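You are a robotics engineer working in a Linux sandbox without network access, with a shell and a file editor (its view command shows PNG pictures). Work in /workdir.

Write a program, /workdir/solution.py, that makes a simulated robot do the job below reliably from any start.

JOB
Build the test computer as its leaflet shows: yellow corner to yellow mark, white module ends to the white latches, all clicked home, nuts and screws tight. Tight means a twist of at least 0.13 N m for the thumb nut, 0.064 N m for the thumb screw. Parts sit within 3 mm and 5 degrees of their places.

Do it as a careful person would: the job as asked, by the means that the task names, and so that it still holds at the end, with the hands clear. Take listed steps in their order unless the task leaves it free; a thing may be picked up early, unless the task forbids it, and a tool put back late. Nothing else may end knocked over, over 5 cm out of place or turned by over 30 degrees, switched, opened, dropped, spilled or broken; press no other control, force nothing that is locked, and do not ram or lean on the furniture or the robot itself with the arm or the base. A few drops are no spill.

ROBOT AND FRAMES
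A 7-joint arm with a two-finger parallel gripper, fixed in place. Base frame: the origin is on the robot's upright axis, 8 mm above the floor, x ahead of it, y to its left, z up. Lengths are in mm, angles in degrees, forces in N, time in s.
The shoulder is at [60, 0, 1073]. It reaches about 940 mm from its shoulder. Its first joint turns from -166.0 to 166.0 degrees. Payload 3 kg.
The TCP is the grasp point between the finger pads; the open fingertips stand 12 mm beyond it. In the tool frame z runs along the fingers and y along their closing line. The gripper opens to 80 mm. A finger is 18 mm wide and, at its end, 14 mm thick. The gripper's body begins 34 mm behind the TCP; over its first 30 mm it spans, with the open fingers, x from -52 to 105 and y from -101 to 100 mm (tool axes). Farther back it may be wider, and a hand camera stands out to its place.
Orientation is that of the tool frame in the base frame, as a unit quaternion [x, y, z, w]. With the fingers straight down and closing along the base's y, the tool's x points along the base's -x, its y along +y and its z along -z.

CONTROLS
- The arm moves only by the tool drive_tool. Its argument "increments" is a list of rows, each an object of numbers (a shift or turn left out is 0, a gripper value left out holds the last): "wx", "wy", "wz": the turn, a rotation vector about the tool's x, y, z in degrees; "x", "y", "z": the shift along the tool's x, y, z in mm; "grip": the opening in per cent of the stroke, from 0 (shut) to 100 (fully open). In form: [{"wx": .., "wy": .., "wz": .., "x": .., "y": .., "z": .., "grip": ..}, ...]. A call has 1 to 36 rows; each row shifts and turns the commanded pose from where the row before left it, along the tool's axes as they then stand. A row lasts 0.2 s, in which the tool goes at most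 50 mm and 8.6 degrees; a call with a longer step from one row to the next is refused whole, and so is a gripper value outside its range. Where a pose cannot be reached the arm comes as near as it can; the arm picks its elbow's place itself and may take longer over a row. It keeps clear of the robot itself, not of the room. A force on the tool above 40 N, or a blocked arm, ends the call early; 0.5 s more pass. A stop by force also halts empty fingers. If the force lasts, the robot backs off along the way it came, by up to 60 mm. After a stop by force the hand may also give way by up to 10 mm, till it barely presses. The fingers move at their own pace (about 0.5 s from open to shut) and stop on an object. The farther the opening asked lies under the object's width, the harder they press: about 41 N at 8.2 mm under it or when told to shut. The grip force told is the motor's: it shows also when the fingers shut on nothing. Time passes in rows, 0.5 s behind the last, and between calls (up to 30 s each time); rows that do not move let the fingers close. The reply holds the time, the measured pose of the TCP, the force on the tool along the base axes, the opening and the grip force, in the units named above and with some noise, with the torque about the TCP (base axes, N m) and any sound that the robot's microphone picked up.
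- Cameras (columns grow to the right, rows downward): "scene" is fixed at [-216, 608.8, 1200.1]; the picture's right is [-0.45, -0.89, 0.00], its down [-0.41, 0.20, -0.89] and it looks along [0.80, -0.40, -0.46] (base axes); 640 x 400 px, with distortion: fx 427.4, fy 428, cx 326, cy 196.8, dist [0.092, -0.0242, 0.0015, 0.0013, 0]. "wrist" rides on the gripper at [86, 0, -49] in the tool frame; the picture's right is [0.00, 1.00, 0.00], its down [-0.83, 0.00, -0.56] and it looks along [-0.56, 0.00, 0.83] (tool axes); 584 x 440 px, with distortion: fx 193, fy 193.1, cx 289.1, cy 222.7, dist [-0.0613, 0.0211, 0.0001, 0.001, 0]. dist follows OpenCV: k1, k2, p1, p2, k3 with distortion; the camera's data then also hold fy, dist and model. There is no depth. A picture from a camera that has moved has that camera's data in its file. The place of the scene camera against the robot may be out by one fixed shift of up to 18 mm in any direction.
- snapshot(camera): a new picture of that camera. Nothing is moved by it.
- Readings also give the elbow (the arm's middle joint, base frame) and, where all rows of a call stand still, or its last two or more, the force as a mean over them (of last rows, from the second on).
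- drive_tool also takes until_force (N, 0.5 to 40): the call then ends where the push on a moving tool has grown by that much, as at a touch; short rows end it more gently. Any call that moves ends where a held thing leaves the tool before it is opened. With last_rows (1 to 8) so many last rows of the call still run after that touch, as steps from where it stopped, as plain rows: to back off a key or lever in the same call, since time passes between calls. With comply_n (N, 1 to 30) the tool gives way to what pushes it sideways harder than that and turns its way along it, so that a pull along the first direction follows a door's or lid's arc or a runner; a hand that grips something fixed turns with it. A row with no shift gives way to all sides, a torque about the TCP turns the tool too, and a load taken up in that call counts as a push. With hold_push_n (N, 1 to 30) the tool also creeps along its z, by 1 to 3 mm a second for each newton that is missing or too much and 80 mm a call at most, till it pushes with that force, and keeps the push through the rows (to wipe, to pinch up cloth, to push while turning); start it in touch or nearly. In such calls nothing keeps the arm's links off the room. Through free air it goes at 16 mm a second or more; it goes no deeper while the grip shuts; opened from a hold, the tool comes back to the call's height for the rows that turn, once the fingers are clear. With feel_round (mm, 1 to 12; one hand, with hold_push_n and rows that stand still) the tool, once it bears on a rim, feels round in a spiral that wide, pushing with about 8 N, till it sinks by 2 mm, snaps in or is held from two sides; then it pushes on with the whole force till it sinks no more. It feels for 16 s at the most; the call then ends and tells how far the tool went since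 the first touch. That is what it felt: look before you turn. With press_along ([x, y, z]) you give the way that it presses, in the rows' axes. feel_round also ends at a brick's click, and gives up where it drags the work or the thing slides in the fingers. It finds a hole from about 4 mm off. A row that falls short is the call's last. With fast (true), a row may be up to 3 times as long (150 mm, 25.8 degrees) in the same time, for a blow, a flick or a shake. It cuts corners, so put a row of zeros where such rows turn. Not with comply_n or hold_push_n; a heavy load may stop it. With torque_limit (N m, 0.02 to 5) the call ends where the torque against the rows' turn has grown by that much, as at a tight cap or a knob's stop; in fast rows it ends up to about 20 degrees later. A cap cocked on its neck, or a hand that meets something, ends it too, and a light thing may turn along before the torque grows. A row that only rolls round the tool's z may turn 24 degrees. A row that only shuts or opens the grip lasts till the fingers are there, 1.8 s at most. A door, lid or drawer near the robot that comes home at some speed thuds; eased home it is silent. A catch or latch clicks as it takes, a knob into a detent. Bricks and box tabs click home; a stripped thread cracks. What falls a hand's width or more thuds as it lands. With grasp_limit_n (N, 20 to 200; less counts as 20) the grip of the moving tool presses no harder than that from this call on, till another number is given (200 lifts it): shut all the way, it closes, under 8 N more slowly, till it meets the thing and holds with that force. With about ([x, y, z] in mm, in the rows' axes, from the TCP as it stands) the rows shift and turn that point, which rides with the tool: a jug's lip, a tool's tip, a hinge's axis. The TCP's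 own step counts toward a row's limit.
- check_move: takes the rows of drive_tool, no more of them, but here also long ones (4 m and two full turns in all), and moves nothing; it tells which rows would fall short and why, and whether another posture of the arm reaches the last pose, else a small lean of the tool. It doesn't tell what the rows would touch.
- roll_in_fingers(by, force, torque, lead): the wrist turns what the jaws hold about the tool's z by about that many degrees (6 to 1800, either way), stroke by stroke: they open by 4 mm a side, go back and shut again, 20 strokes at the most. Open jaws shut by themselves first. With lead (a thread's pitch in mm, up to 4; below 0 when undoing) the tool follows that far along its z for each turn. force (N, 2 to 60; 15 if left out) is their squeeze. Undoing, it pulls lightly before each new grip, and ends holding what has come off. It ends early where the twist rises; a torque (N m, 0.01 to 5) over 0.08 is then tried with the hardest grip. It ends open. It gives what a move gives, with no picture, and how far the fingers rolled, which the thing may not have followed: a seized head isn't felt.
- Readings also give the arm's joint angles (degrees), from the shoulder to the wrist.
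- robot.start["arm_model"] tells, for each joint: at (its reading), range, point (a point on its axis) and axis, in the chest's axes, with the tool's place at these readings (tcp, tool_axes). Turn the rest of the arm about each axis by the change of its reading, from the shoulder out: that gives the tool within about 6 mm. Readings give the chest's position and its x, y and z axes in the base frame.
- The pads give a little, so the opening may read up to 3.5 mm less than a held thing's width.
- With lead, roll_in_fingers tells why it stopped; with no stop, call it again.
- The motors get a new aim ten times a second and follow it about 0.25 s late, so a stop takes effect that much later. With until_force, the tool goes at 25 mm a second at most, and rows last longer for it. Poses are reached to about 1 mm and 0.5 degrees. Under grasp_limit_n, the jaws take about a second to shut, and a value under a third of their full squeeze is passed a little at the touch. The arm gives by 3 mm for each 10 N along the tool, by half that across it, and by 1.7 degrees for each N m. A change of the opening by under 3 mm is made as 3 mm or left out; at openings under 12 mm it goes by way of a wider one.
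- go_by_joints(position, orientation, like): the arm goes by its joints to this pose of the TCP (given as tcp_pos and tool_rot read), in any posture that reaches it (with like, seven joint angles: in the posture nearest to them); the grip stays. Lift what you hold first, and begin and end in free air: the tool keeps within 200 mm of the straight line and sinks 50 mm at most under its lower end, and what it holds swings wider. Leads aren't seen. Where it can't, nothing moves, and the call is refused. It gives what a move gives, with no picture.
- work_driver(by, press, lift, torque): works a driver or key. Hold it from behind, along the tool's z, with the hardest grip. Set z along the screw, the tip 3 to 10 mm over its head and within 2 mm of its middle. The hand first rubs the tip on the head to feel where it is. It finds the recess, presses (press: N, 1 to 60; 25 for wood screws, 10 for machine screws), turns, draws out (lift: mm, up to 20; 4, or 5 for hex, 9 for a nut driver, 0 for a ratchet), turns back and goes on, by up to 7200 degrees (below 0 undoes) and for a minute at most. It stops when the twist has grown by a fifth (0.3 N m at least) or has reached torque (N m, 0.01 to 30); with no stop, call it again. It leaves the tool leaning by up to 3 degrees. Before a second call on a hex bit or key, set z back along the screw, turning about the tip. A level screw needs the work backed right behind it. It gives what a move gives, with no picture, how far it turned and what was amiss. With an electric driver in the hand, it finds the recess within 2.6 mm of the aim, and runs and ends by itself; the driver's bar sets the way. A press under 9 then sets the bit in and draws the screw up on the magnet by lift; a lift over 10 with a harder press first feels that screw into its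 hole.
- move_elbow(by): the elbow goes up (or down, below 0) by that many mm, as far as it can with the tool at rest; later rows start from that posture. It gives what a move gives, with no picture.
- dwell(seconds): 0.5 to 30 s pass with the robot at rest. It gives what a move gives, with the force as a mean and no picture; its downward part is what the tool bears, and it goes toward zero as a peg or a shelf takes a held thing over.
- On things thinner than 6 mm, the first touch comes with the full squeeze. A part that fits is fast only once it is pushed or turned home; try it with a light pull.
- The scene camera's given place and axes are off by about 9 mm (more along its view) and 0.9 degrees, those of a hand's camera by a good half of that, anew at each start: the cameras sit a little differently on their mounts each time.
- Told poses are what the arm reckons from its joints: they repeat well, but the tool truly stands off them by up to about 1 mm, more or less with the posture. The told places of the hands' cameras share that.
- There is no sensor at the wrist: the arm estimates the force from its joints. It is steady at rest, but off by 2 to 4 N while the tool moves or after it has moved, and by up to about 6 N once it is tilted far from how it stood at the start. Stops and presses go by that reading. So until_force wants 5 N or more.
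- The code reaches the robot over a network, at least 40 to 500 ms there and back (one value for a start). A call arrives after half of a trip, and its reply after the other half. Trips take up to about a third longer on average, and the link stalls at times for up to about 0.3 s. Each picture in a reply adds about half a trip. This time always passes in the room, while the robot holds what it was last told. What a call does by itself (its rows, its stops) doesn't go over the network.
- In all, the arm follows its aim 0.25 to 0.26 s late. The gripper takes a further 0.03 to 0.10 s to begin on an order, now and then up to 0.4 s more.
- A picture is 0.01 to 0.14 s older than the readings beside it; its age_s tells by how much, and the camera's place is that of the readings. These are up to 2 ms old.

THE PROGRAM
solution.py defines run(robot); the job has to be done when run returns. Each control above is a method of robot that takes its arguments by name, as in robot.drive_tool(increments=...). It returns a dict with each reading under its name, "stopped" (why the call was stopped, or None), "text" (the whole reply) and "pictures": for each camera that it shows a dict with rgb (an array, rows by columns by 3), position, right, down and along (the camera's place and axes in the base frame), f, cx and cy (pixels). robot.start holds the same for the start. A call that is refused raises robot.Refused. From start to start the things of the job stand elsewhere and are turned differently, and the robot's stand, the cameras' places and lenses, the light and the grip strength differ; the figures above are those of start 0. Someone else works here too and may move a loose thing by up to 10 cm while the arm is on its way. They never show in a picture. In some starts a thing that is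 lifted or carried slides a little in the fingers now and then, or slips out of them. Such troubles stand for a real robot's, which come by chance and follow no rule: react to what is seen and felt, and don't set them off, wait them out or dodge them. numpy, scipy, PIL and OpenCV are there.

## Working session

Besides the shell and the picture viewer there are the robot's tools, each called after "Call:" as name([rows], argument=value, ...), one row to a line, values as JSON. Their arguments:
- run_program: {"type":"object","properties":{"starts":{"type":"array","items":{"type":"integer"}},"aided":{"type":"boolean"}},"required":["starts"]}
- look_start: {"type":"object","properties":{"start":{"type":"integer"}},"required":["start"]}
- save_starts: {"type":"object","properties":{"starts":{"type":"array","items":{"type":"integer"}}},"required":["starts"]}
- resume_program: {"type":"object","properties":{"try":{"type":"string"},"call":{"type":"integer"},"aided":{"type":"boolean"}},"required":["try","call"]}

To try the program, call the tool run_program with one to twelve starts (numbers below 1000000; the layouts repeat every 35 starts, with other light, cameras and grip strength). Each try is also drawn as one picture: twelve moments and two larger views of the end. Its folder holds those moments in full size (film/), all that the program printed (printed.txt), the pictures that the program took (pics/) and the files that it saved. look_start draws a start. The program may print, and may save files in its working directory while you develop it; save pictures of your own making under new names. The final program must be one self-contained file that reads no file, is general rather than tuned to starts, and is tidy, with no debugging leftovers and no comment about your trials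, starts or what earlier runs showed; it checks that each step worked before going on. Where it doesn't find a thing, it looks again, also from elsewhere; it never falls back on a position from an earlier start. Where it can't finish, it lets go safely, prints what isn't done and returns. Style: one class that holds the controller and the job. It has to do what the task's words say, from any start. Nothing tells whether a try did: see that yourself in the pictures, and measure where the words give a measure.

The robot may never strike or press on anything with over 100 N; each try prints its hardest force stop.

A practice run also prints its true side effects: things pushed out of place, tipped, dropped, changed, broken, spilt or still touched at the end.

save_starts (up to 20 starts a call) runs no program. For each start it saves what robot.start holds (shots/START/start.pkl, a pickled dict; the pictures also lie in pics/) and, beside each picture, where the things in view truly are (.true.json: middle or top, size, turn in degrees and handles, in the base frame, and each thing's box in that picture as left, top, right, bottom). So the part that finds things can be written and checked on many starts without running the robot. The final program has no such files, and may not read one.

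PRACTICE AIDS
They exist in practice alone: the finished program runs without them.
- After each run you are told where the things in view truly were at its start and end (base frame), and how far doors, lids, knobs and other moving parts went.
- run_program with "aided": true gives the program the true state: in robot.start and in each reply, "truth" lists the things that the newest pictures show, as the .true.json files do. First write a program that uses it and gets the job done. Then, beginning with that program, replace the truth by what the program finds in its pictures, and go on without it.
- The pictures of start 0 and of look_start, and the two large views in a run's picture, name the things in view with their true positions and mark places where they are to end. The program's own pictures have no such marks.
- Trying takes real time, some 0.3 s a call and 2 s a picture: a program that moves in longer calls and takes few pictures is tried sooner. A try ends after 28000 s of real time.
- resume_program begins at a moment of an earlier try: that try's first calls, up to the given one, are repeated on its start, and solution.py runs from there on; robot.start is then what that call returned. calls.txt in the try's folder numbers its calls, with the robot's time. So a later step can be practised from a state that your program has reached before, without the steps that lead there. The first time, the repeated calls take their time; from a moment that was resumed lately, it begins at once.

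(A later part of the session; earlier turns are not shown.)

View /workdir/v/a.png

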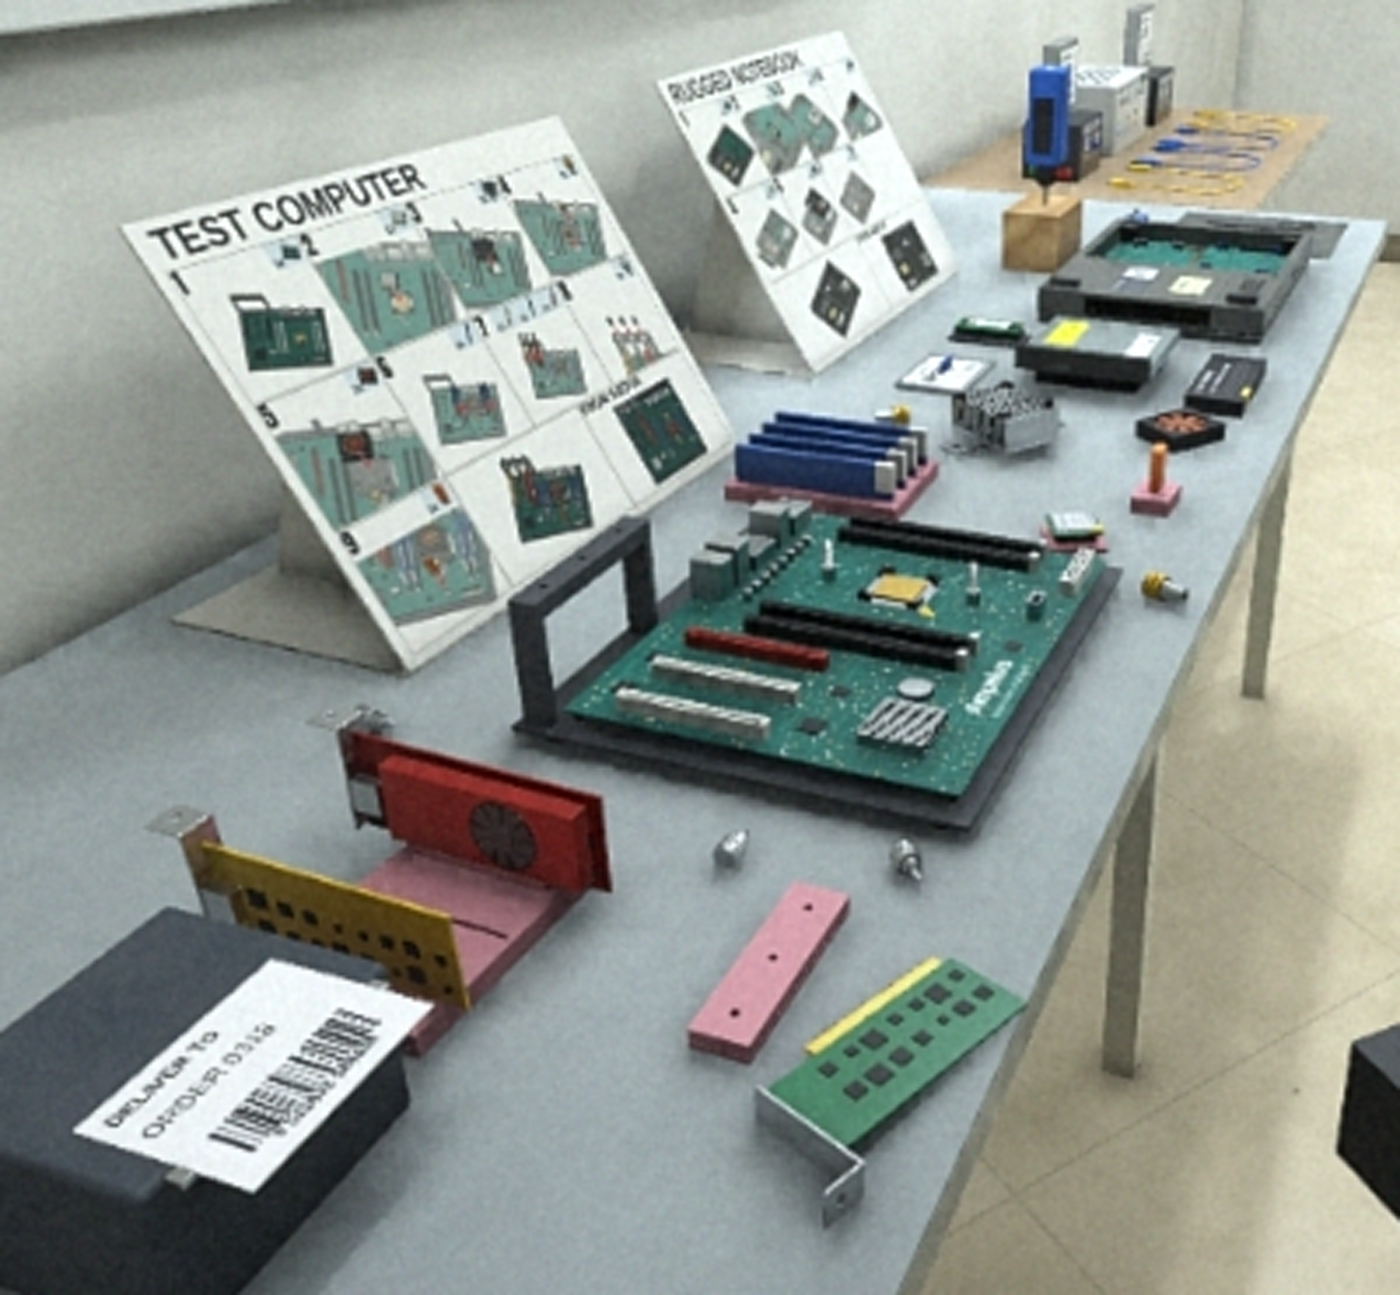

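View /workdir/v/sc0.png

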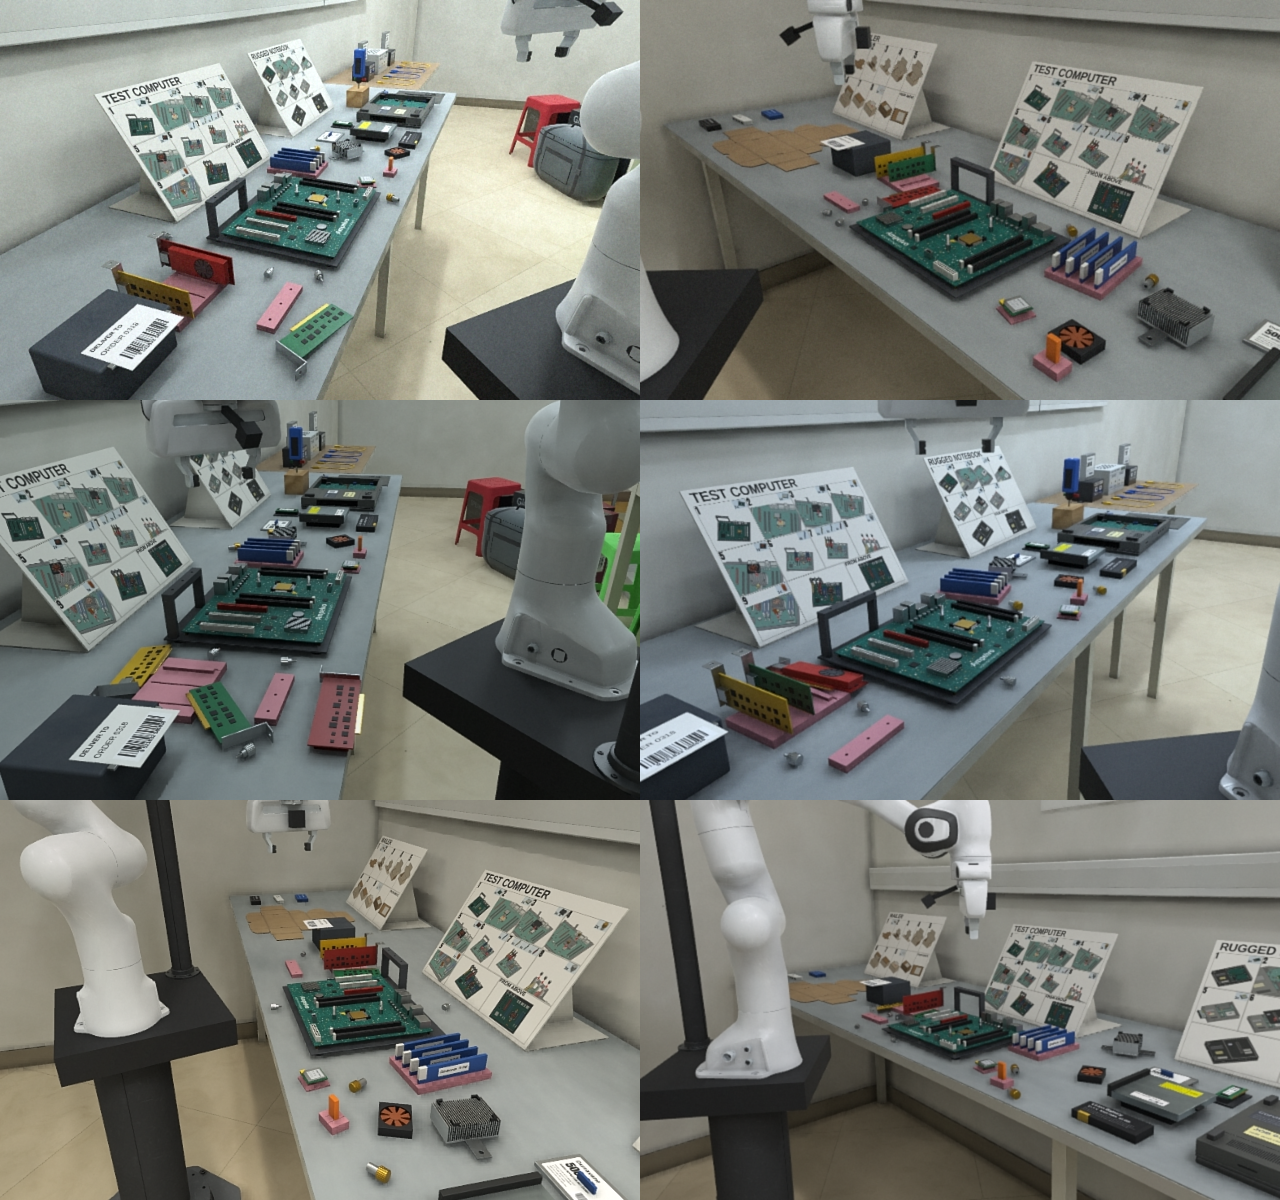

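View /workdir/v/sc6.png

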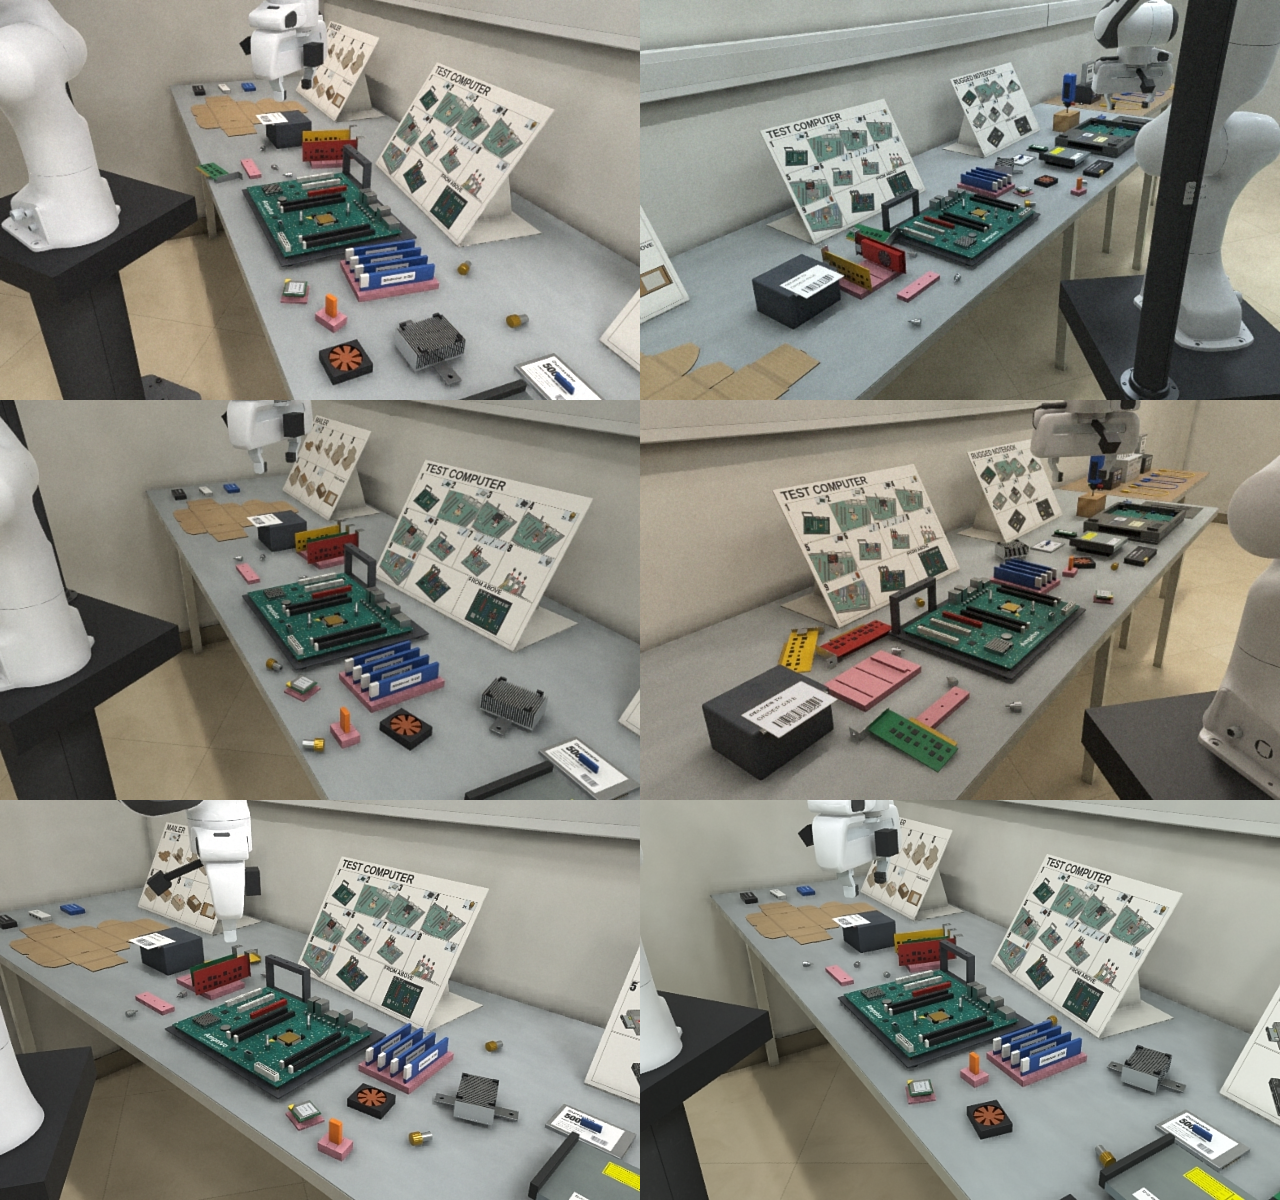

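Call:
save_starts(starts=[20,21,22,23,24,25,26,27,28,29,30,31,32,33,34,35,36,37,70,71])

```text
shots/20: start.pkl, pics/000_scene.true.json, pics/000_wrist.true.json
shots/21: start.pkl, pics/000_scene.true.json, pics/000_wrist.true.json
shots/22: start.pkl, pics/000_scene.true.json, pics/000_wrist.true.json
shots/23: start.pkl, pics/000_scene.true.json, pics/000_wrist.true.json
shots/24: start.pkl, pics/000_scene.true.json, pics/000_wrist.true.json
shots/25: start.pkl, pics/000_scene.true.json, pics/000_wrist.true.json
shots/26: start.pkl, pics/000_scene.true.json, pics/000_wrist.true.json
shots/27: start.pkl, pics/000_scene.true.json, pics/000_wrist.true.json
shots/28: start.pkl, pics/000_scene.true.json, pics/000_wrist.true.json
shots/29: start.pkl, pics/000_scene.true.json, pics/000_wrist.true.json
shots/30: start.pkl, pics/000_scene.true.json, pics/000_wrist.true.json
shots/31: start.pkl, pics/000_scene.true.json, pics/000_wrist.true.json
shots/32: start.pkl, pics/000_scene.true.json, pics/000_wrist.true.json
shots/33: start.pkl, pics/000_scene.true.json, pics/000_wrist.true.json
shots/34: start.pkl, pics/000_scene.true.json, pics/000_wrist.true.json
shots/35: start.pkl, pics/000_scene.true.json, pics/000_wrist.true.json
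shots/36: start.pkl, pics/000_scene.true.json, pics/000_wrist.true.json
shots/37: start.pkl, pics/000_scene.true.json, pics/000_wrist.true.json
shots/70: start.pkl, pics/000_scene.true.json, pics/000_wrist.true.json
shots/71: start.pkl, pics/000_scene.true.json, pics/000_wrist.true.json
```

Call:
look_start(start=2)

```text
t: 0.0
tcp_pos: [398.1, 393.9, 1030.4]
tool_rot: [0.001, 1.0, 0.0, 0.0]
force: [0.0, 0.0, 0.0]
ft_torque: [0.0, 0.0, 0.0]
opening: 80.0
grip_force: 0.1
joint angles: [48.8, -2.3, 0.6, 127.6, 0.0, 54.6, 49.4]
elbow: [105.1, 52.8, 1392.1]
chest position: [-0.0, -0.1, 1072.9]
chest axes: [[1.0, -0.0004, 0.0], [0.0004, 1.0, 0.0], [0.0, 0.0, 1.0]]
pictures: runs/003_start2/pics/000_scene.png, runs/003_start2/pics/000_wrist.png
```

View /workdir/runs/003_start2/pics/000_wrist.png

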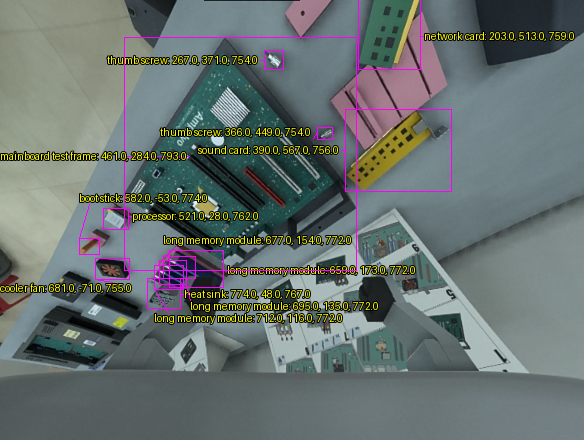

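```bash
cd /workdir; python3 -c "
import cv2, numpy as np
for k in range(12,36,6):
    ims=[cv2.imread(f'shots/{i}/pics/000_scene.png') for i in range(k,k+6)]
    cv2.imwrite(f'v/sc{k}.png',np.vstack([np.hstack(ims[0:2]),np.hstack(ims[2:4]),np.hstack(ims[4:6])]))
import pickle, json
for i in list(range(38))+[70,71]:
    d={}
    s=pickle.load(open(f'shots/{i}/start.pkl','rb'))
    for c in ['scene','wrist']:
        for t in json.load(open(f'shots/{i}/pics/000_{c}.true.json'))['things']:
            d[(t['name'],tuple(t['centre']))]=t
    print(i, s['chest position'][2], len(d), ' | '.join(f\"{k[0][:5]} {int(k[1][0])},{int(k[1][1])},{int(k[1][2])} y{int(d[k]['yaw'])} t{d[k]['tilt']}\" for k in sorted(d) if 'card' in k[0] or 'main' in k[0] or 'heat' in k[0]), [d[k]['tilt'] for k in sorted(d) if 'thumb' in k[0]], set(k[0] for k in d if not any(w in k[0] for w in ['card','main','heat','thumb','long mem','boot','fan','proc'])))
"
```

```text
0 1073.0 16 graph 458,531,773 y-50 t0 | heat  872,-5,753 y-171 t0 | netwo 239,399,738 y-67 t90 | sound 405,603,773 y-50 t3 [90, 90, 90, 90, 90] set()
1 1073.1 16 graph 391,494,747 y51 t89 | heat  811,59,752 y-55 t0 | netwo 395,635,772 y-54 t3 | sound 365,669,772 y-54 t3 [90, 90, 90, 90, 90] set()
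2 1072.9 16 graph 124,385,758 y-75 t90 | heat  774,48,767 y-47 t0 | mainb 461,284,793 y-47 t0 | netwo 203,513,759 y-138 t92 | sound 390,567,756 y-158 t97 [90, 90, 90, 90] set()
3 1072.9 16 graph 388,568,761 y137 t104 | heat  850,149,767 y-25 t0 | netwo 326,609,787 y-43 t3 | sound 290,636,787 y-43 t3 [90, 90, 90, 90, 90] set()
4 1073.2 16 graph 37,589,785 y-13 t0 | heat  668,411,765 y-105 t0 | netwo 83,561,756 y-13 t95 | sound -49,615,785 y-13 t3 [90, 90, 90, 90, 90] set()
5 1073.0 16 graph 433,397,784 y-56 t0 | heat  915,-41,764 y59 t0 | netwo 417,332,756 y124 t85 | sound 316,463,757 y124 t83 [90, 90, 90, 90, 90] set()
6 1073.0 16 graph 345,559,773 y-53 t0 | heat  777,16,753 y-129 t0 | netwo 115,355,738 y153 t90 | sound 296,634,773 y-53 t3 [90, 90, 90, 90, 90] set()
7 1073.0 16 graph 262,611,790 y-44 t0 | heat  821,208,770 y162 t0 | netwo 396,624,765 y134 t68 | sound 202,678,790 y-44 t3 [90, 90, 90, 90, 90] set()
8 1073.0 16 graph 271,678,776 y-30 t0 | heat  819,277,756 y-7 t0 | netwo 237,710,776 y-30 t3 | sound 196,728,776 y-30 t3 [90, 90, 90, 90, 90] set()
9 1072.9 16 graph 448,561,751 y111 t90 | heat  867,99,761 y-81 t0 | netwo 152,497,750 y163 t98 | sound 453,654,746 y-4 t90 [90, 90, 90, 90, 90] set()
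10 1073.1 16 graph 424,416,785 y-56 t0 | heat  778,-121,765 y-124 t0 | netwo 408,459,785 y-56 t3 | sound 457,565,756 y2 t89 [90, 90, 90, 90, 90] set()
11 1072.8 16 graph 373,576,773 y-50 t0 | heat  910,244,753 y-104 t0 | netwo 353,617,773 y-50 t3 | sound 320,648,773 y-50 t3 [90, 90, 90, 90, 90] set()
12 1073.1 16 graph 318,693,776 y-44 t0 | heat  775,316,756 y-32 t0 | netwo 66,544,744 y-111 t95 | sound 257,759,776 y-44 t3 [90, 90, 90, 90, 90] set()
13 1073.0 16 graph 500,480,778 y-55 t0 | heat  858,-47,758 y-59 t0 | netwo 483,523,778 y-55 t3 | sound 588,665,743 y135 t90 [90, 90, 90, 90, 90] set()
14 1072.9 16 graph 704,264,751 y-82 t90 | heat  872,59,761 y127 t0 | netwo 355,480,746 y105 t90 | sound 471,576,781 y-36 t3 [90, 90, 90, 90, 90] set()
15 1073.0 16 graph 350,652,773 y-29 t0 | heat  878,242,753 y81 t0 | netwo 316,683,773 y-29 t3 | sound 274,700,773 y-29 t3 [90, 90, 90, 90, 90] set()
16 1073.1 16 graph 306,559,783 y-39 t0 | heat  800,179,763 y-49 t0 | netwo 131,381,749 y-59 t90 | sound 268,738,748 y144 t90 [90, 90, 90, 90, 90] set()
17 1073.2 16 graph 323,724,765 y127 t50 | heat  824,178,763 y-47 t0 | netwo 392,685,783 y-53 t3 | sound 364,714,783 y-53 t7 [90, 90, 90, 90, 90] set()
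18 1073.1 16 graph 641,-12,774 y-96 t0 | heat  570,-676,754 y-57 t0 | netwo 656,32,773 y-96 t3 | sound 616,-53,745 y-106 t77 [90, 90, 90, 90, 90] set()
19 1073.0 16 graph 322,511,787 y-55 t0 | heat  800,-54,767 y148 t0 | netwo 221,274,757 y-135 t94 | sound 312,614,760 y35 t90 [90, 90, 90, 90, 90] set()
20 1073.1 16 graph 431,521,756 y-144 t90 | heat  905,75,752 y107 t0 | netwo 333,631,744 y124 t83 | sound 407,641,772 y-56 t3 [90, 90, 90, 90, 90] set()
21 1073.0 16 graph 305,599,788 y-43 t0 | heat  783,275,768 y-56 t0 | netwo 85,603,753 y-137 t90 | sound 243,664,788 y-43 t3 [90, 90, 90, 90, 90] set()
22 1073.1 16 graph 272,655,781 y-17 t0 | heat  809,273,761 y80 t0 | netwo 233,679,780 y-17 t3 | sound 188,687,780 y-17 t3 [90, 90, 90, 90, 90] set()
23 1072.8 16 graph 330,555,781 y-11 t0 | heat  903,195,761 y-44 t0 | netwo 288,574,781 y-11 t3 | sound 243,578,781 y-11 t3 [90, 90, 90, 90, 90] set()
24 1073.3 16 graph 385,373,744 y129 t81 | heat  872,-2,751 y-132 t0 | netwo 378,504,771 y-52 t3 | sound 347,537,771 y-52 t3 [90, 0, 90, 90, 90] set()
25 1072.9 16 graph 211,696,771 y-29 t0 | heat  751,309,751 y-19 t0 | netwo 177,728,771 y-29 t3 | sound -60,640,736 y-101 t90 [90, 90, 90, 90, 90] set()
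26 1073.0 16 graph 517,480,788 y-56 t0 | heat  910,-39,768 y39 t0 | netwo 501,523,788 y-56 t3 | sound 467,335,765 y-48 t64 [90, 90, 90, 90, 90] set()
27 1073.0 16 graph 547,631,772 y-54 t0 | heat  827,34,752 y98 t0 | netwo 624,522,738 y-60 t90 | sound 499,707,772 y-54 t3 [90, 90, 90, 90, 90] set()
28 1073.0 16 graph 407,488,766 y-54 t66 | heat  819,-37,768 y123 t0 | netwo 362,558,788 y-54 t3 | sound 331,592,788 y-54 t3 [90, 90, 90, 90, 90] set()
29 1072.9 16 graph 406,611,751 y111 t90 | heat  867,106,760 y-51 t0 | netwo 290,356,746 y-126 t90 | sound 101,343,746 y135 t90 [90, 90, 90, 90, 90] set()
30 1073.1 16 graph 183,569,757 y147 t81 | heat  674,187,762 y-120 t0 | netwo 331,643,748 y152 t90 | sound 189,709,754 y54 t91 [90, 90, 90, 90, 90] set()
31 1072.9 16 graph 215,645,781 y-31 t0 | heat  757,334,761 y-19 t0 | netwo 182,678,781 y-31 t3 | sound 94,666,754 y149 t85 [90, 90, 90, 90, 90] set()
32 1073.2 16 graph 257,716,783 y-15 t0 | heat  820,427,763 y-124 t0 | netwo 134,742,756 y148 t73 | sound 177,744,783 y-15 t7 [90, 90, 90, 90, 90] set()
33 1073.1 16 graph 250,540,745 y83 t90 | heat  853,-57,754 y142 t0 | netwo 480,555,774 y-37 t3 | sound 441,578,774 y-37 t3 [90, 90, 90, 90, 90] set()
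34 1073.1 16 graph 307,617,779 y-58 t0 | heat  851,223,759 y-6 t0 | netwo 292,661,779 y-58 t3 | sound 264,696,779 y-58 t3 [90, 90, 90, 90, 90] set()
35 1072.9 16 graph 322,677,784 y-50 t0 | heat  736,142,764 y-171 t0 | netwo 103,545,750 y-67 t90 | sound 269,749,784 y-50 t3 [90, 90, 90, 90, 90] set()
36 1072.7 16 graph 391,494,758 y51 t89 | heat  811,59,763 y-55 t0 | netwo 395,635,783 y-54 t3 | sound 365,669,783 y-54 t3 [90, 90, 90, 90, 90] set()
37 1073.1 16 graph 124,385,745 y-75 t90 | heat  774,48,755 y-47 t0 | netwo 203,513,746 y-138 t92 | sound 390,567,743 y-158 t97 [90, 90, 90, 90, 90] set()
70 1073.1 16 graph 458,531,775 y-50 t0 | heat  872,-5,755 y-171 t0 | netwo 239,399,740 y-67 t90 | sound 405,603,775 y-50 t3 [90, 90, 90, 90, 90] set()
71 1072.9 16 graph 391,494,763 y51 t89 | heat  811,59,768 y-55 t0 | netwo 395,635,788 y-54 t3 | sound 365,669,788 y-54 t3 [90, 90, 90, 90, 90] set()
```

View /workdir/v/sc12.png

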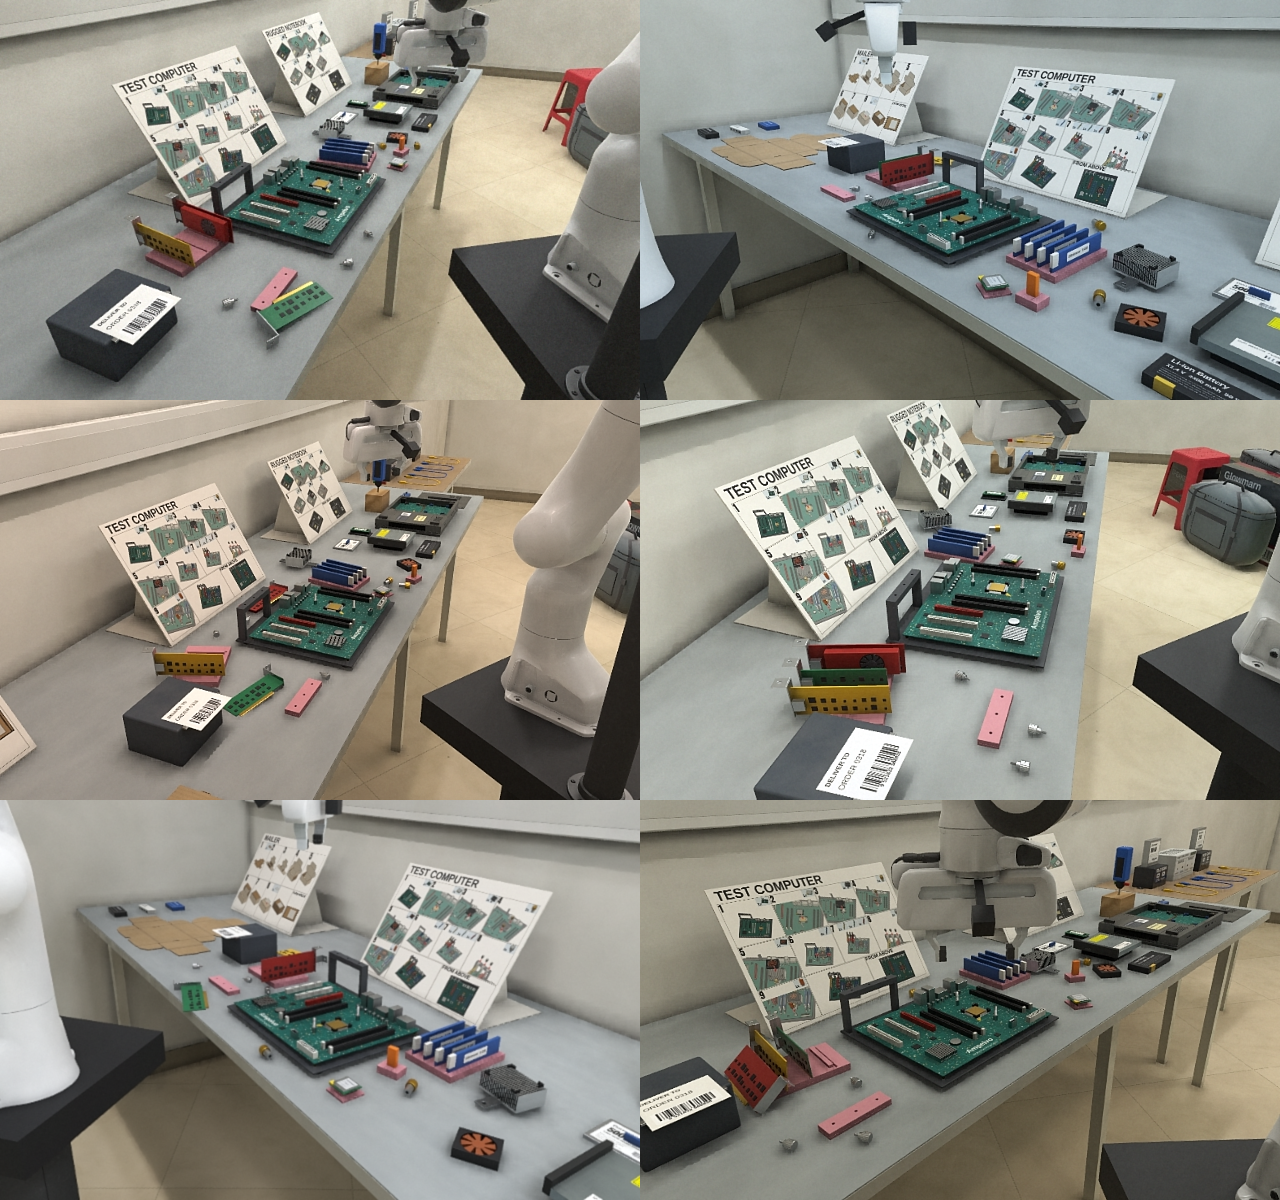

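View /workdir/v/sc18.png

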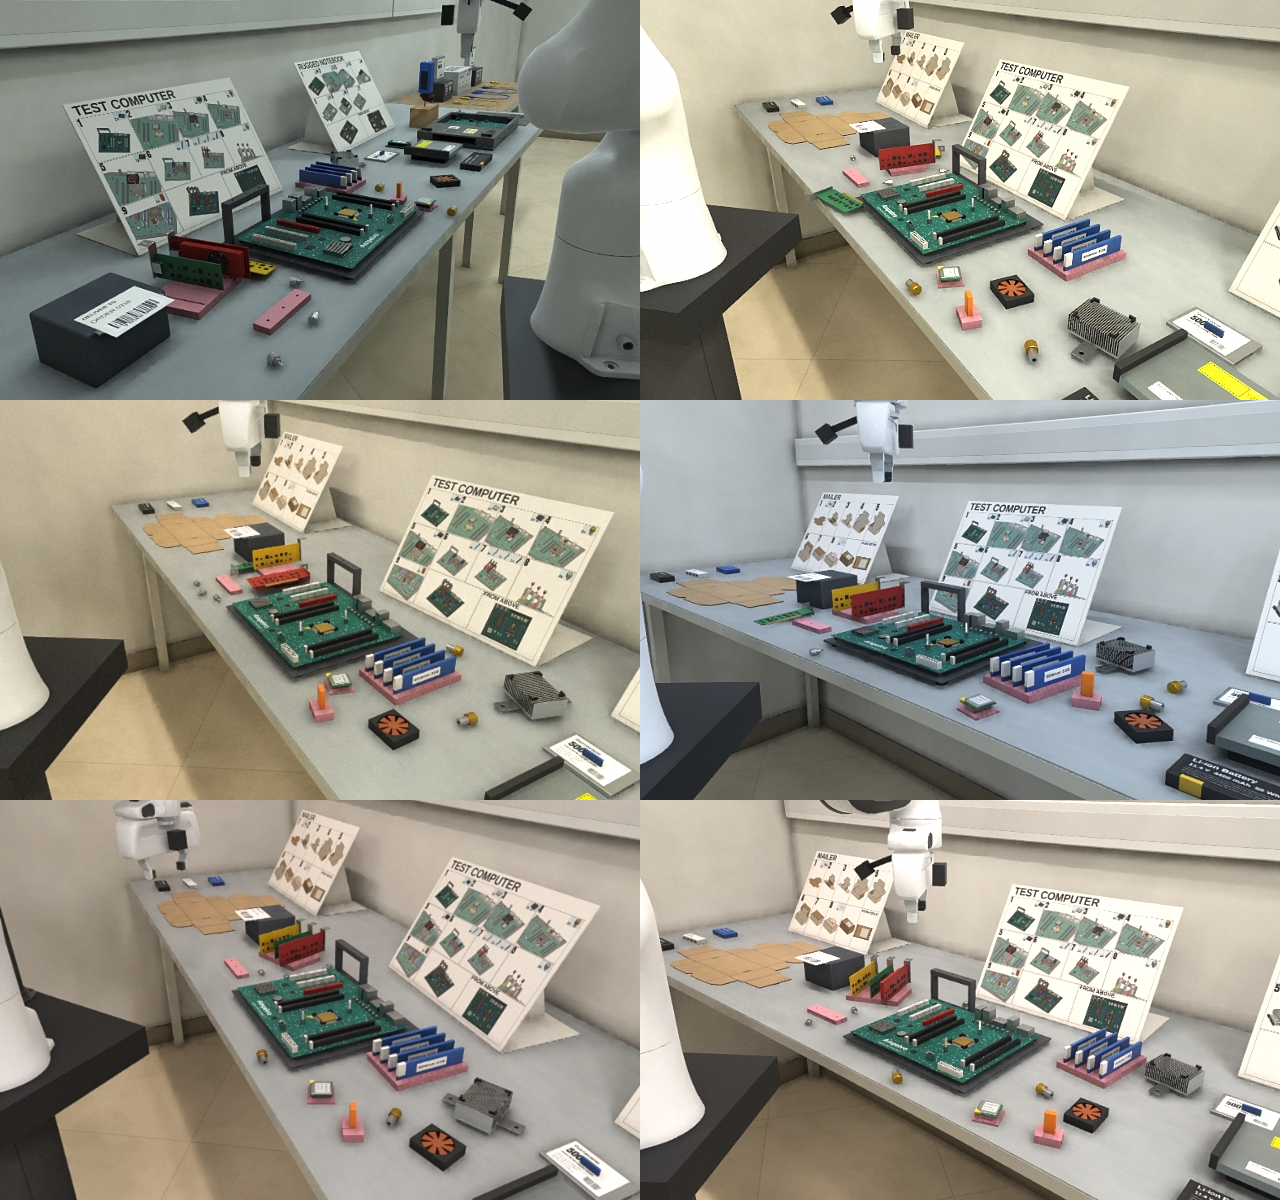

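View /workdir/v/sc24.png

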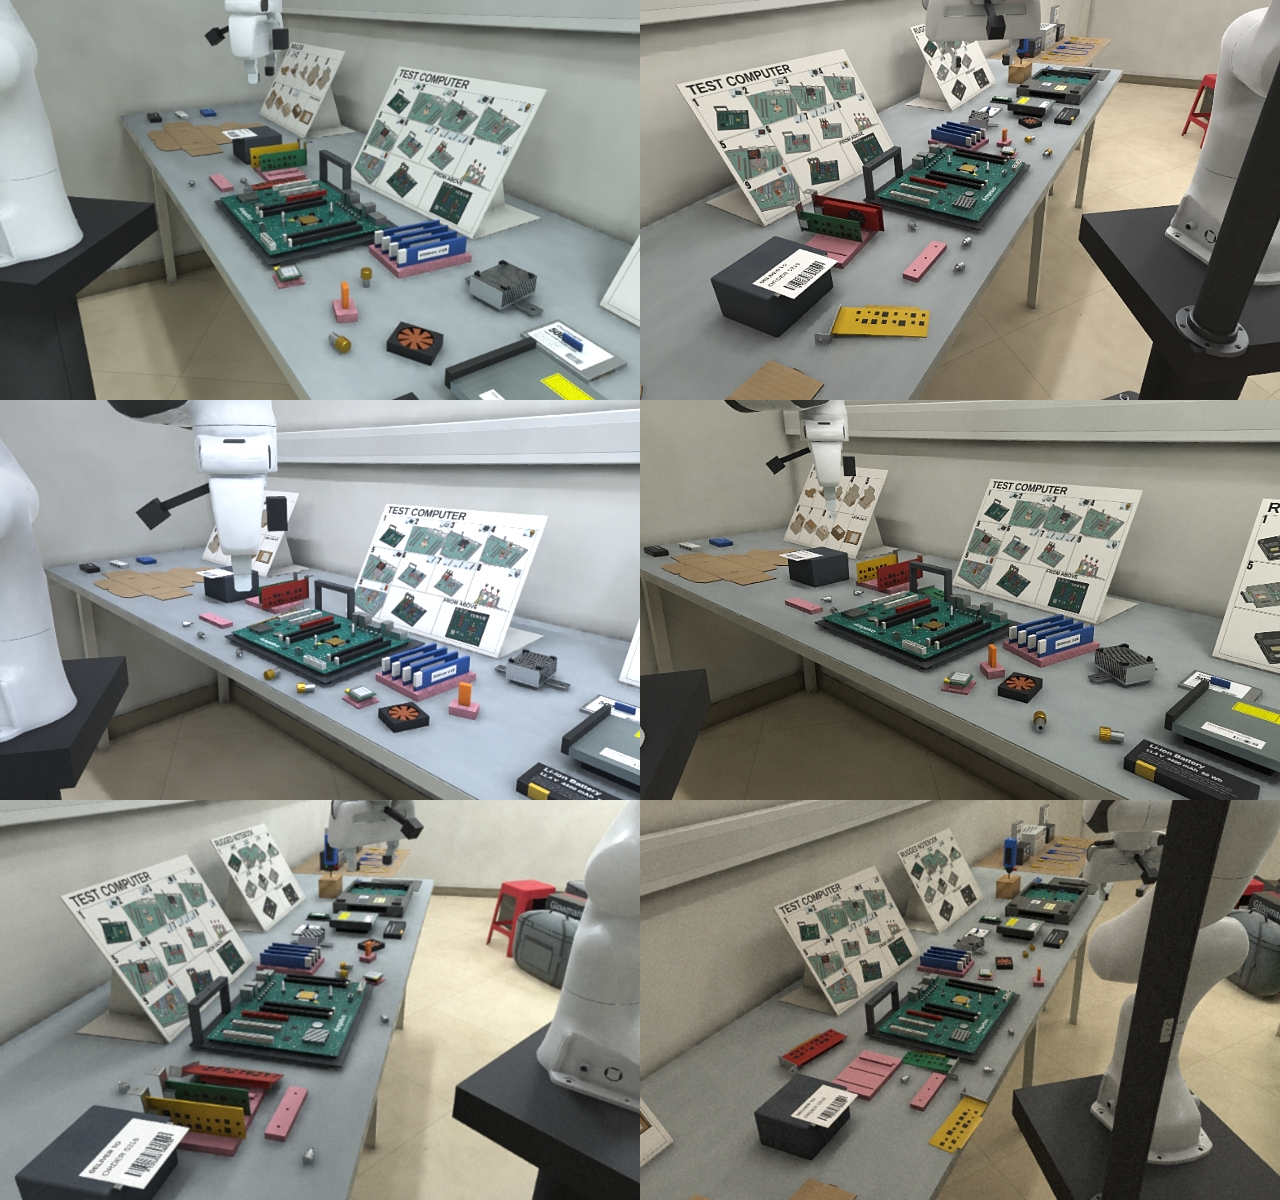

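View /workdir/v/sc30.png

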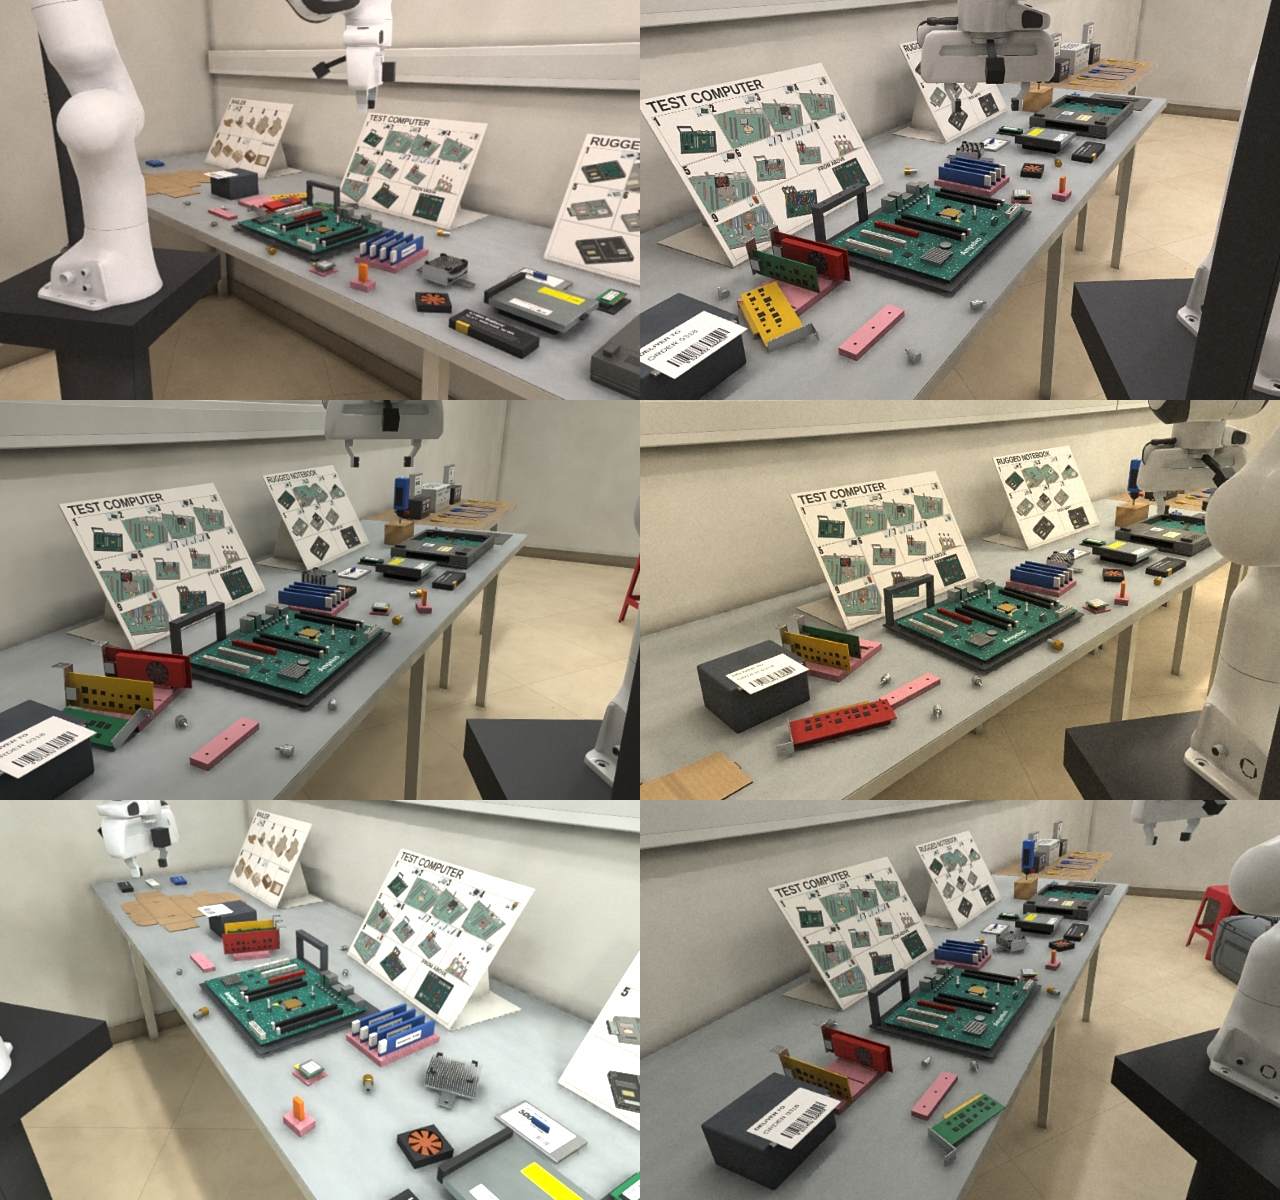

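```bash
cd /workdir; mkdir -p dev; cat > dev/x0.py <<'EOF'
import numpy as np, time, pickle, os, sys
from scipy.spatial.transform import Rotation as Rot

class X:
    def __init__(s, robot):
        s.r = robot; s.last = robot.start; s.shots = []
    def pose(s):
        return np.array(s.last['tcp_pos'], float), Rot.from_quat(s.last['tool_rot']).as_matrix()
    def drive(s, rows, **kw):
        t=time.time()
        s.last = s.r.drive_tool(increments=rows, **kw)
        s.dt=time.time()-t
        return s.last
    def rows(s, p, R, step=40, ang=8, grip=None):
        p0, R0 = s.pose()
        w = Rot.from_matrix(R0.T @ R).as_rotvec()
        n = int(max(1, np.ceil(np.linalg.norm(p - p0) / step), np.ceil(np.degrees(np.linalg.norm(w)) / ang)))
        out = []
        for i in range(n):
            Ri = R0 @ Rot.from_rotvec(w * i / n).as_matrix()
            d = Ri.T @ (p - p0) / n; a = np.degrees(w) / n
            row = dict(x=d[0], y=d[1], z=d[2], wx=a[0], wy=a[1], wz=a[2])
            if grip is not None: row['grip'] = grip
            out.append({k: float(v) for k, v in row.items()})
        return out
    def go(s, p, R, step=40, ang=8, grip=None, **kw):
        p=np.array(p,float)
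        rows = s.rows(p, R, step, ang, grip)
        for i in range(0, len(rows), 36):
            s.drive(rows[i:i + 36], **kw)
            if s.last['stopped']: break
        p1, R1 = s.pose()
        print('go', np.round(p, 1), 'err', np.round(p1 - p, 2), round(np.degrees(Rot.from_matrix(R1.T @ R).magnitude()), 2), s.last['stopped'], 't', s.last['t'], 'F', s.last['force'], 'real', round(s.dt,2), list(s.last.get('pictures',{})))
    def snap(s, tag, cam='wrist'):
        t=time.time()
        r = s.r.snapshot(camera=cam)
        s.shots.append((tag, r))
        print('snap',tag,round(time.time()-t,2))
        return r
    def look(s, cam_pos, target, up=(0,0,1)):
        a = np.array(target, float) - cam_pos; a /= np.linalg.norm(a)
        r = np.cross(a, up); r /= np.linalg.norm(r); d = np.cross(a, r)
        C = np.array([r, d, a]).T
        Ct = np.array([[0, 1, 0], [-0.8269, 0, -0.5623], [-0.5623, 0, 0.8269]]).T
        R = Rot.from_matrix(C @ Ct.T).as_matrix()
        return np.array(cam_pos) - R @ np.array([86, 0, -49.]), R
    def save(s):
        pickle.dump(s.shots, open('shots.pkl', 'wb'))
def down(yaw):
    return Rot.from_euler('z', yaw, degrees=True).as_matrix() @ np.diag([-1., 1, -1])
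EOF
cat dev/x0.py > solution.py; cat >> solution.py <<'EOF'
def run(robot):
    x = X(robot)
    print(os.getcwd(), os.listdir('.'), os.cpu_count(), sys.version)
    print(robot.start.get('truth'))
    B = Rot.from_euler('z', -47, degrees=True).as_matrix(); o = np.array([461, 284, 747.])
    W = lambda *v: o + B @ np.array(v, float)
    x.go(W(0,-20,280), down(43))
    print(x.last['text']); print({k:v for k,v in x.last.items() if k not in('pictures','text','truth')})
    r=x.snap('a'); print(r['text'], r.keys())
    for i,(a,b) in enumerate([(0,60),(-80,60),(80,60)]):
        x.go(W(a,b-60,200), down(43)); x.snap('b%d'%i)
    for i,a in enumerate([0,-100,100]):
        p,R = x.look(W(a,60,260), W(a,300,140), up=(0,0,-1))
        x.go(p,R); x.snap('leaf%d'%i)
    x.snap('s','scene')
    x.save()
EOF
```

```text
(no output)
```

Call:
run_program(starts=[2], aided=true)

```text
start 2: the program ran to its end; ended at 14 s after 15 calls; force stops 0; side effects: none; picture: runs/004_start2/film.png
truly, at the start (base frame, mm): processor middle [521.0, 28.0, 762.0], turned -47.0 degrees; heat sink middle [774.0, 48.0, 767.0], turned -47.0 degrees; thumb nut middle [813.0, 173.0, 756.0], turned 74.0 degrees; cooler fan middle [681.0, -71.0, 755.0], turned 82.0 degrees; long memory module middle [659.0, 173.0, 772.0], turned -47.0 degrees; long memory module middle [677.0, 154.0, 772.0], turned -47.0 degrees; long memory module middle [695.0, 135.0, 772.0], turned -47.0 degrees; long memory module middle [712.0, 116.0, 772.0], turned -47.0 degrees; graphics card middle [124.0, 385.0, 758.0], turned -75.0 degrees; network card middle [203.0, 513.0, 759.0], turned -138.0 degrees; sound card middle [390.0, 567.0, 756.0], turned -158.0 degrees; thumb screw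 middle [267.0, 371.0, 754.0], turned -125.0 degrees; thumb screw middle [127.0, 528.0, 754.0], turned 96.0 degrees; thumb screw middle [366.0, 449.0, 754.0], turned -63.0 degrees; boot stick middle [582.0, -53.0, 774.0], turned -47.0 degrees; mainboard test frame middle [461.0, 284.0, 793.0], turned -47.0 degrees
truly, at the end (base frame, mm): processor middle [521.0, 28.0, 762.0], turned -47.0 degrees; heat sink middle [774.0, 48.0, 767.0], turned -47.0 degrees; thumb nut middle [813.0, 173.0, 756.0], turned 74.0 degrees; cooler fan middle [681.0, -71.0, 755.0], turned 82.0 degrees; long memory module middle [659.0, 173.0, 772.0], turned -47.0 degrees; long memory module middle [677.0, 154.0, 772.0], turned -47.0 degrees; long memory module middle [695.0, 135.0, 772.0], turned -47.0 degrees; long memory module middle [712.0, 116.0, 772.0], turned -47.0 degrees; graphics card middle [124.0, 385.0, 758.0], turned -75.0 degrees; network card middle [203.0, 513.0, 759.0], turned -138.0 degrees; sound card middle [390.0, 567.0, 756.0], turned -158.0 degrees; thumb screw middle [267.0, 371.0, 754.0], turned -125.0 degrees; thumb screw middle [127.0, 528.0, 754.0], turned 96.0 degrees; thumb screw middle [366.0, 449.0, 754.0], turned -63.0 degrees; boot stick middle [582.0, -53.0, 774.0], turned -47.0 degrees; leaflet middle [715.0, 517.0, 880.0], turned -47.0 degrees
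8.0, 'tilt': 97, 'foot_top_z': [738.0, 775.0]}, {'name': 'thumb screw', 'centre': [267.0, 371.0, 754.0], 'size': [14.0, 14.0, 25.0], 'yaw': -125.0, 'tilt': 90, 'foot_top_z': [747.0, 761.0]}, {'name': 'thumb screw', 'centre': [127.0, 528.0, 754.0], 'size': [14.0, 14.0, 25.0], 'yaw': 96.0, 'tilt': 90, 'foot_top_z': [747.0, 761.0]}, {'name': 'thumb screw', 'centre': [366.0, 449.0, 754.0], 'size': [14.0, 14.0, 25.0], 'yaw': -63.0, 'tilt': 90, 'foot_top_z': [747.0, 761.0]}, {'name': 'boot stick', 'centre': [582.0, -53.0, 774.0], 'size': [18.0, 9.0, 45.0], 'yaw': -47.0, 'tilt': 0, 'foot_top_z': [752.0, 797.0]}, {'name': 'mainboard test frame', 'centre': [461.0, 284.0, 793.0], 'size': [330.0, 282.0, 92.0], 'yaw': -47.0, 'tilt': 0, 'foot_top_z': [747.0, 839.0]}]
go [ 446.4  270.4 1027. ] err [-0.27  0.14  0.1 ] 0.46 None t 1.8 F [-1.8, 0.2, 0.2] real 0.83 []
t: 1.8
tcp_pos: [446.1, 270.5, 1027.1]
tool_rot: [-0.369, 0.929, 0.002, 0.002]
force: [-1.8, 0.2, 0.2]
ft_torque: [0.17, -0.29, 0.0]
opening: 80.0
grip_force: 0.0
joint angles: [43.5, -10.2, -8.4, 137.1, -1.7, 52.8, -7.0]
elbow: [85.8, 8.0, 1398.0]
joints allow a turn about the tool's z of: [130.0, -240.0]
chest position: [0.1, 0.0, 1072.9]
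chest axes: [[1.0, 0.0, -0.0001], [0.0, 1.0, 0.0], [0.0001, 0.0, 1.0]]
{'stopped': None, 't': 1.8, 'tcp_pos': [446.1, 270.5, 1027.1], 'tool_rot': [-0.369, 0.929, 0.002, 0.002], 'force': [-1.8, 0.2, 0.2], 'ft_torque': [0.17, -0.29, 0.0], 'opening': 80.0, 'grip_force': 0.0, 'joint angles': [43.5, -10.2, -8.4, 137.1, -1.7, 52.8, -7.0], 'elbow': [85.8, 8.0, 1398.0], "joints allow a turn about the tool's z of": [130.0, -240.0], 'chest position': [0.1, 0.0, 1072.9], 'chest axes': [[1.0, 0.0, -0.0001], [0.0, 1.0, 0.0], [0.0001, 0.0, 1.0]]}
snap a 0.57
taken dict_keys(['stopped', 'text', 'taken', 'truth', 'pictures'])
go [461. 284. 947.] err [-0.1 -0.4 -0.2] 0.55 None t 3.4 F [-1.5, 0.7, 1.4] real 0.7 []
snap b0 0.55
go [406.4 342.5 947. ] err [-0.14  0.19 -0.7 ] 0.33 None t 4.8 F [-0.3, 0.2, 1.3] real 0.57 []
snap b1 0.47
go [515.6 225.5 947. ] err [ 0.94  0.01 -0.3 ] 0.27 None t 6.6 F [-0.9, -0.5, 0.7] real 0.75 []
snap b2 0.64
go [ 577.3  392.4 1006.2] err [-1.17  0.38  0.58] 0.47 None t 9.2 F [-0.4, 0.2, 1.8] real 1.09 []
snap leaf0 0.51
go [ 509.1  465.6 1006.2] err [ 0.73 -0.06  0.68] 0.22 None t 10.7 F [-1.1, 1.0, -0.3] real 0.65 []
snap leaf1 0.43
go [ 645.5  319.3 1006.2] err [-1.27  1.31 -0.02] 0.28 None t 13.3 F [-1.4, -0.6, 1.2] real 1.09 []
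snap leaf2 0.59
snap s 0.48
```

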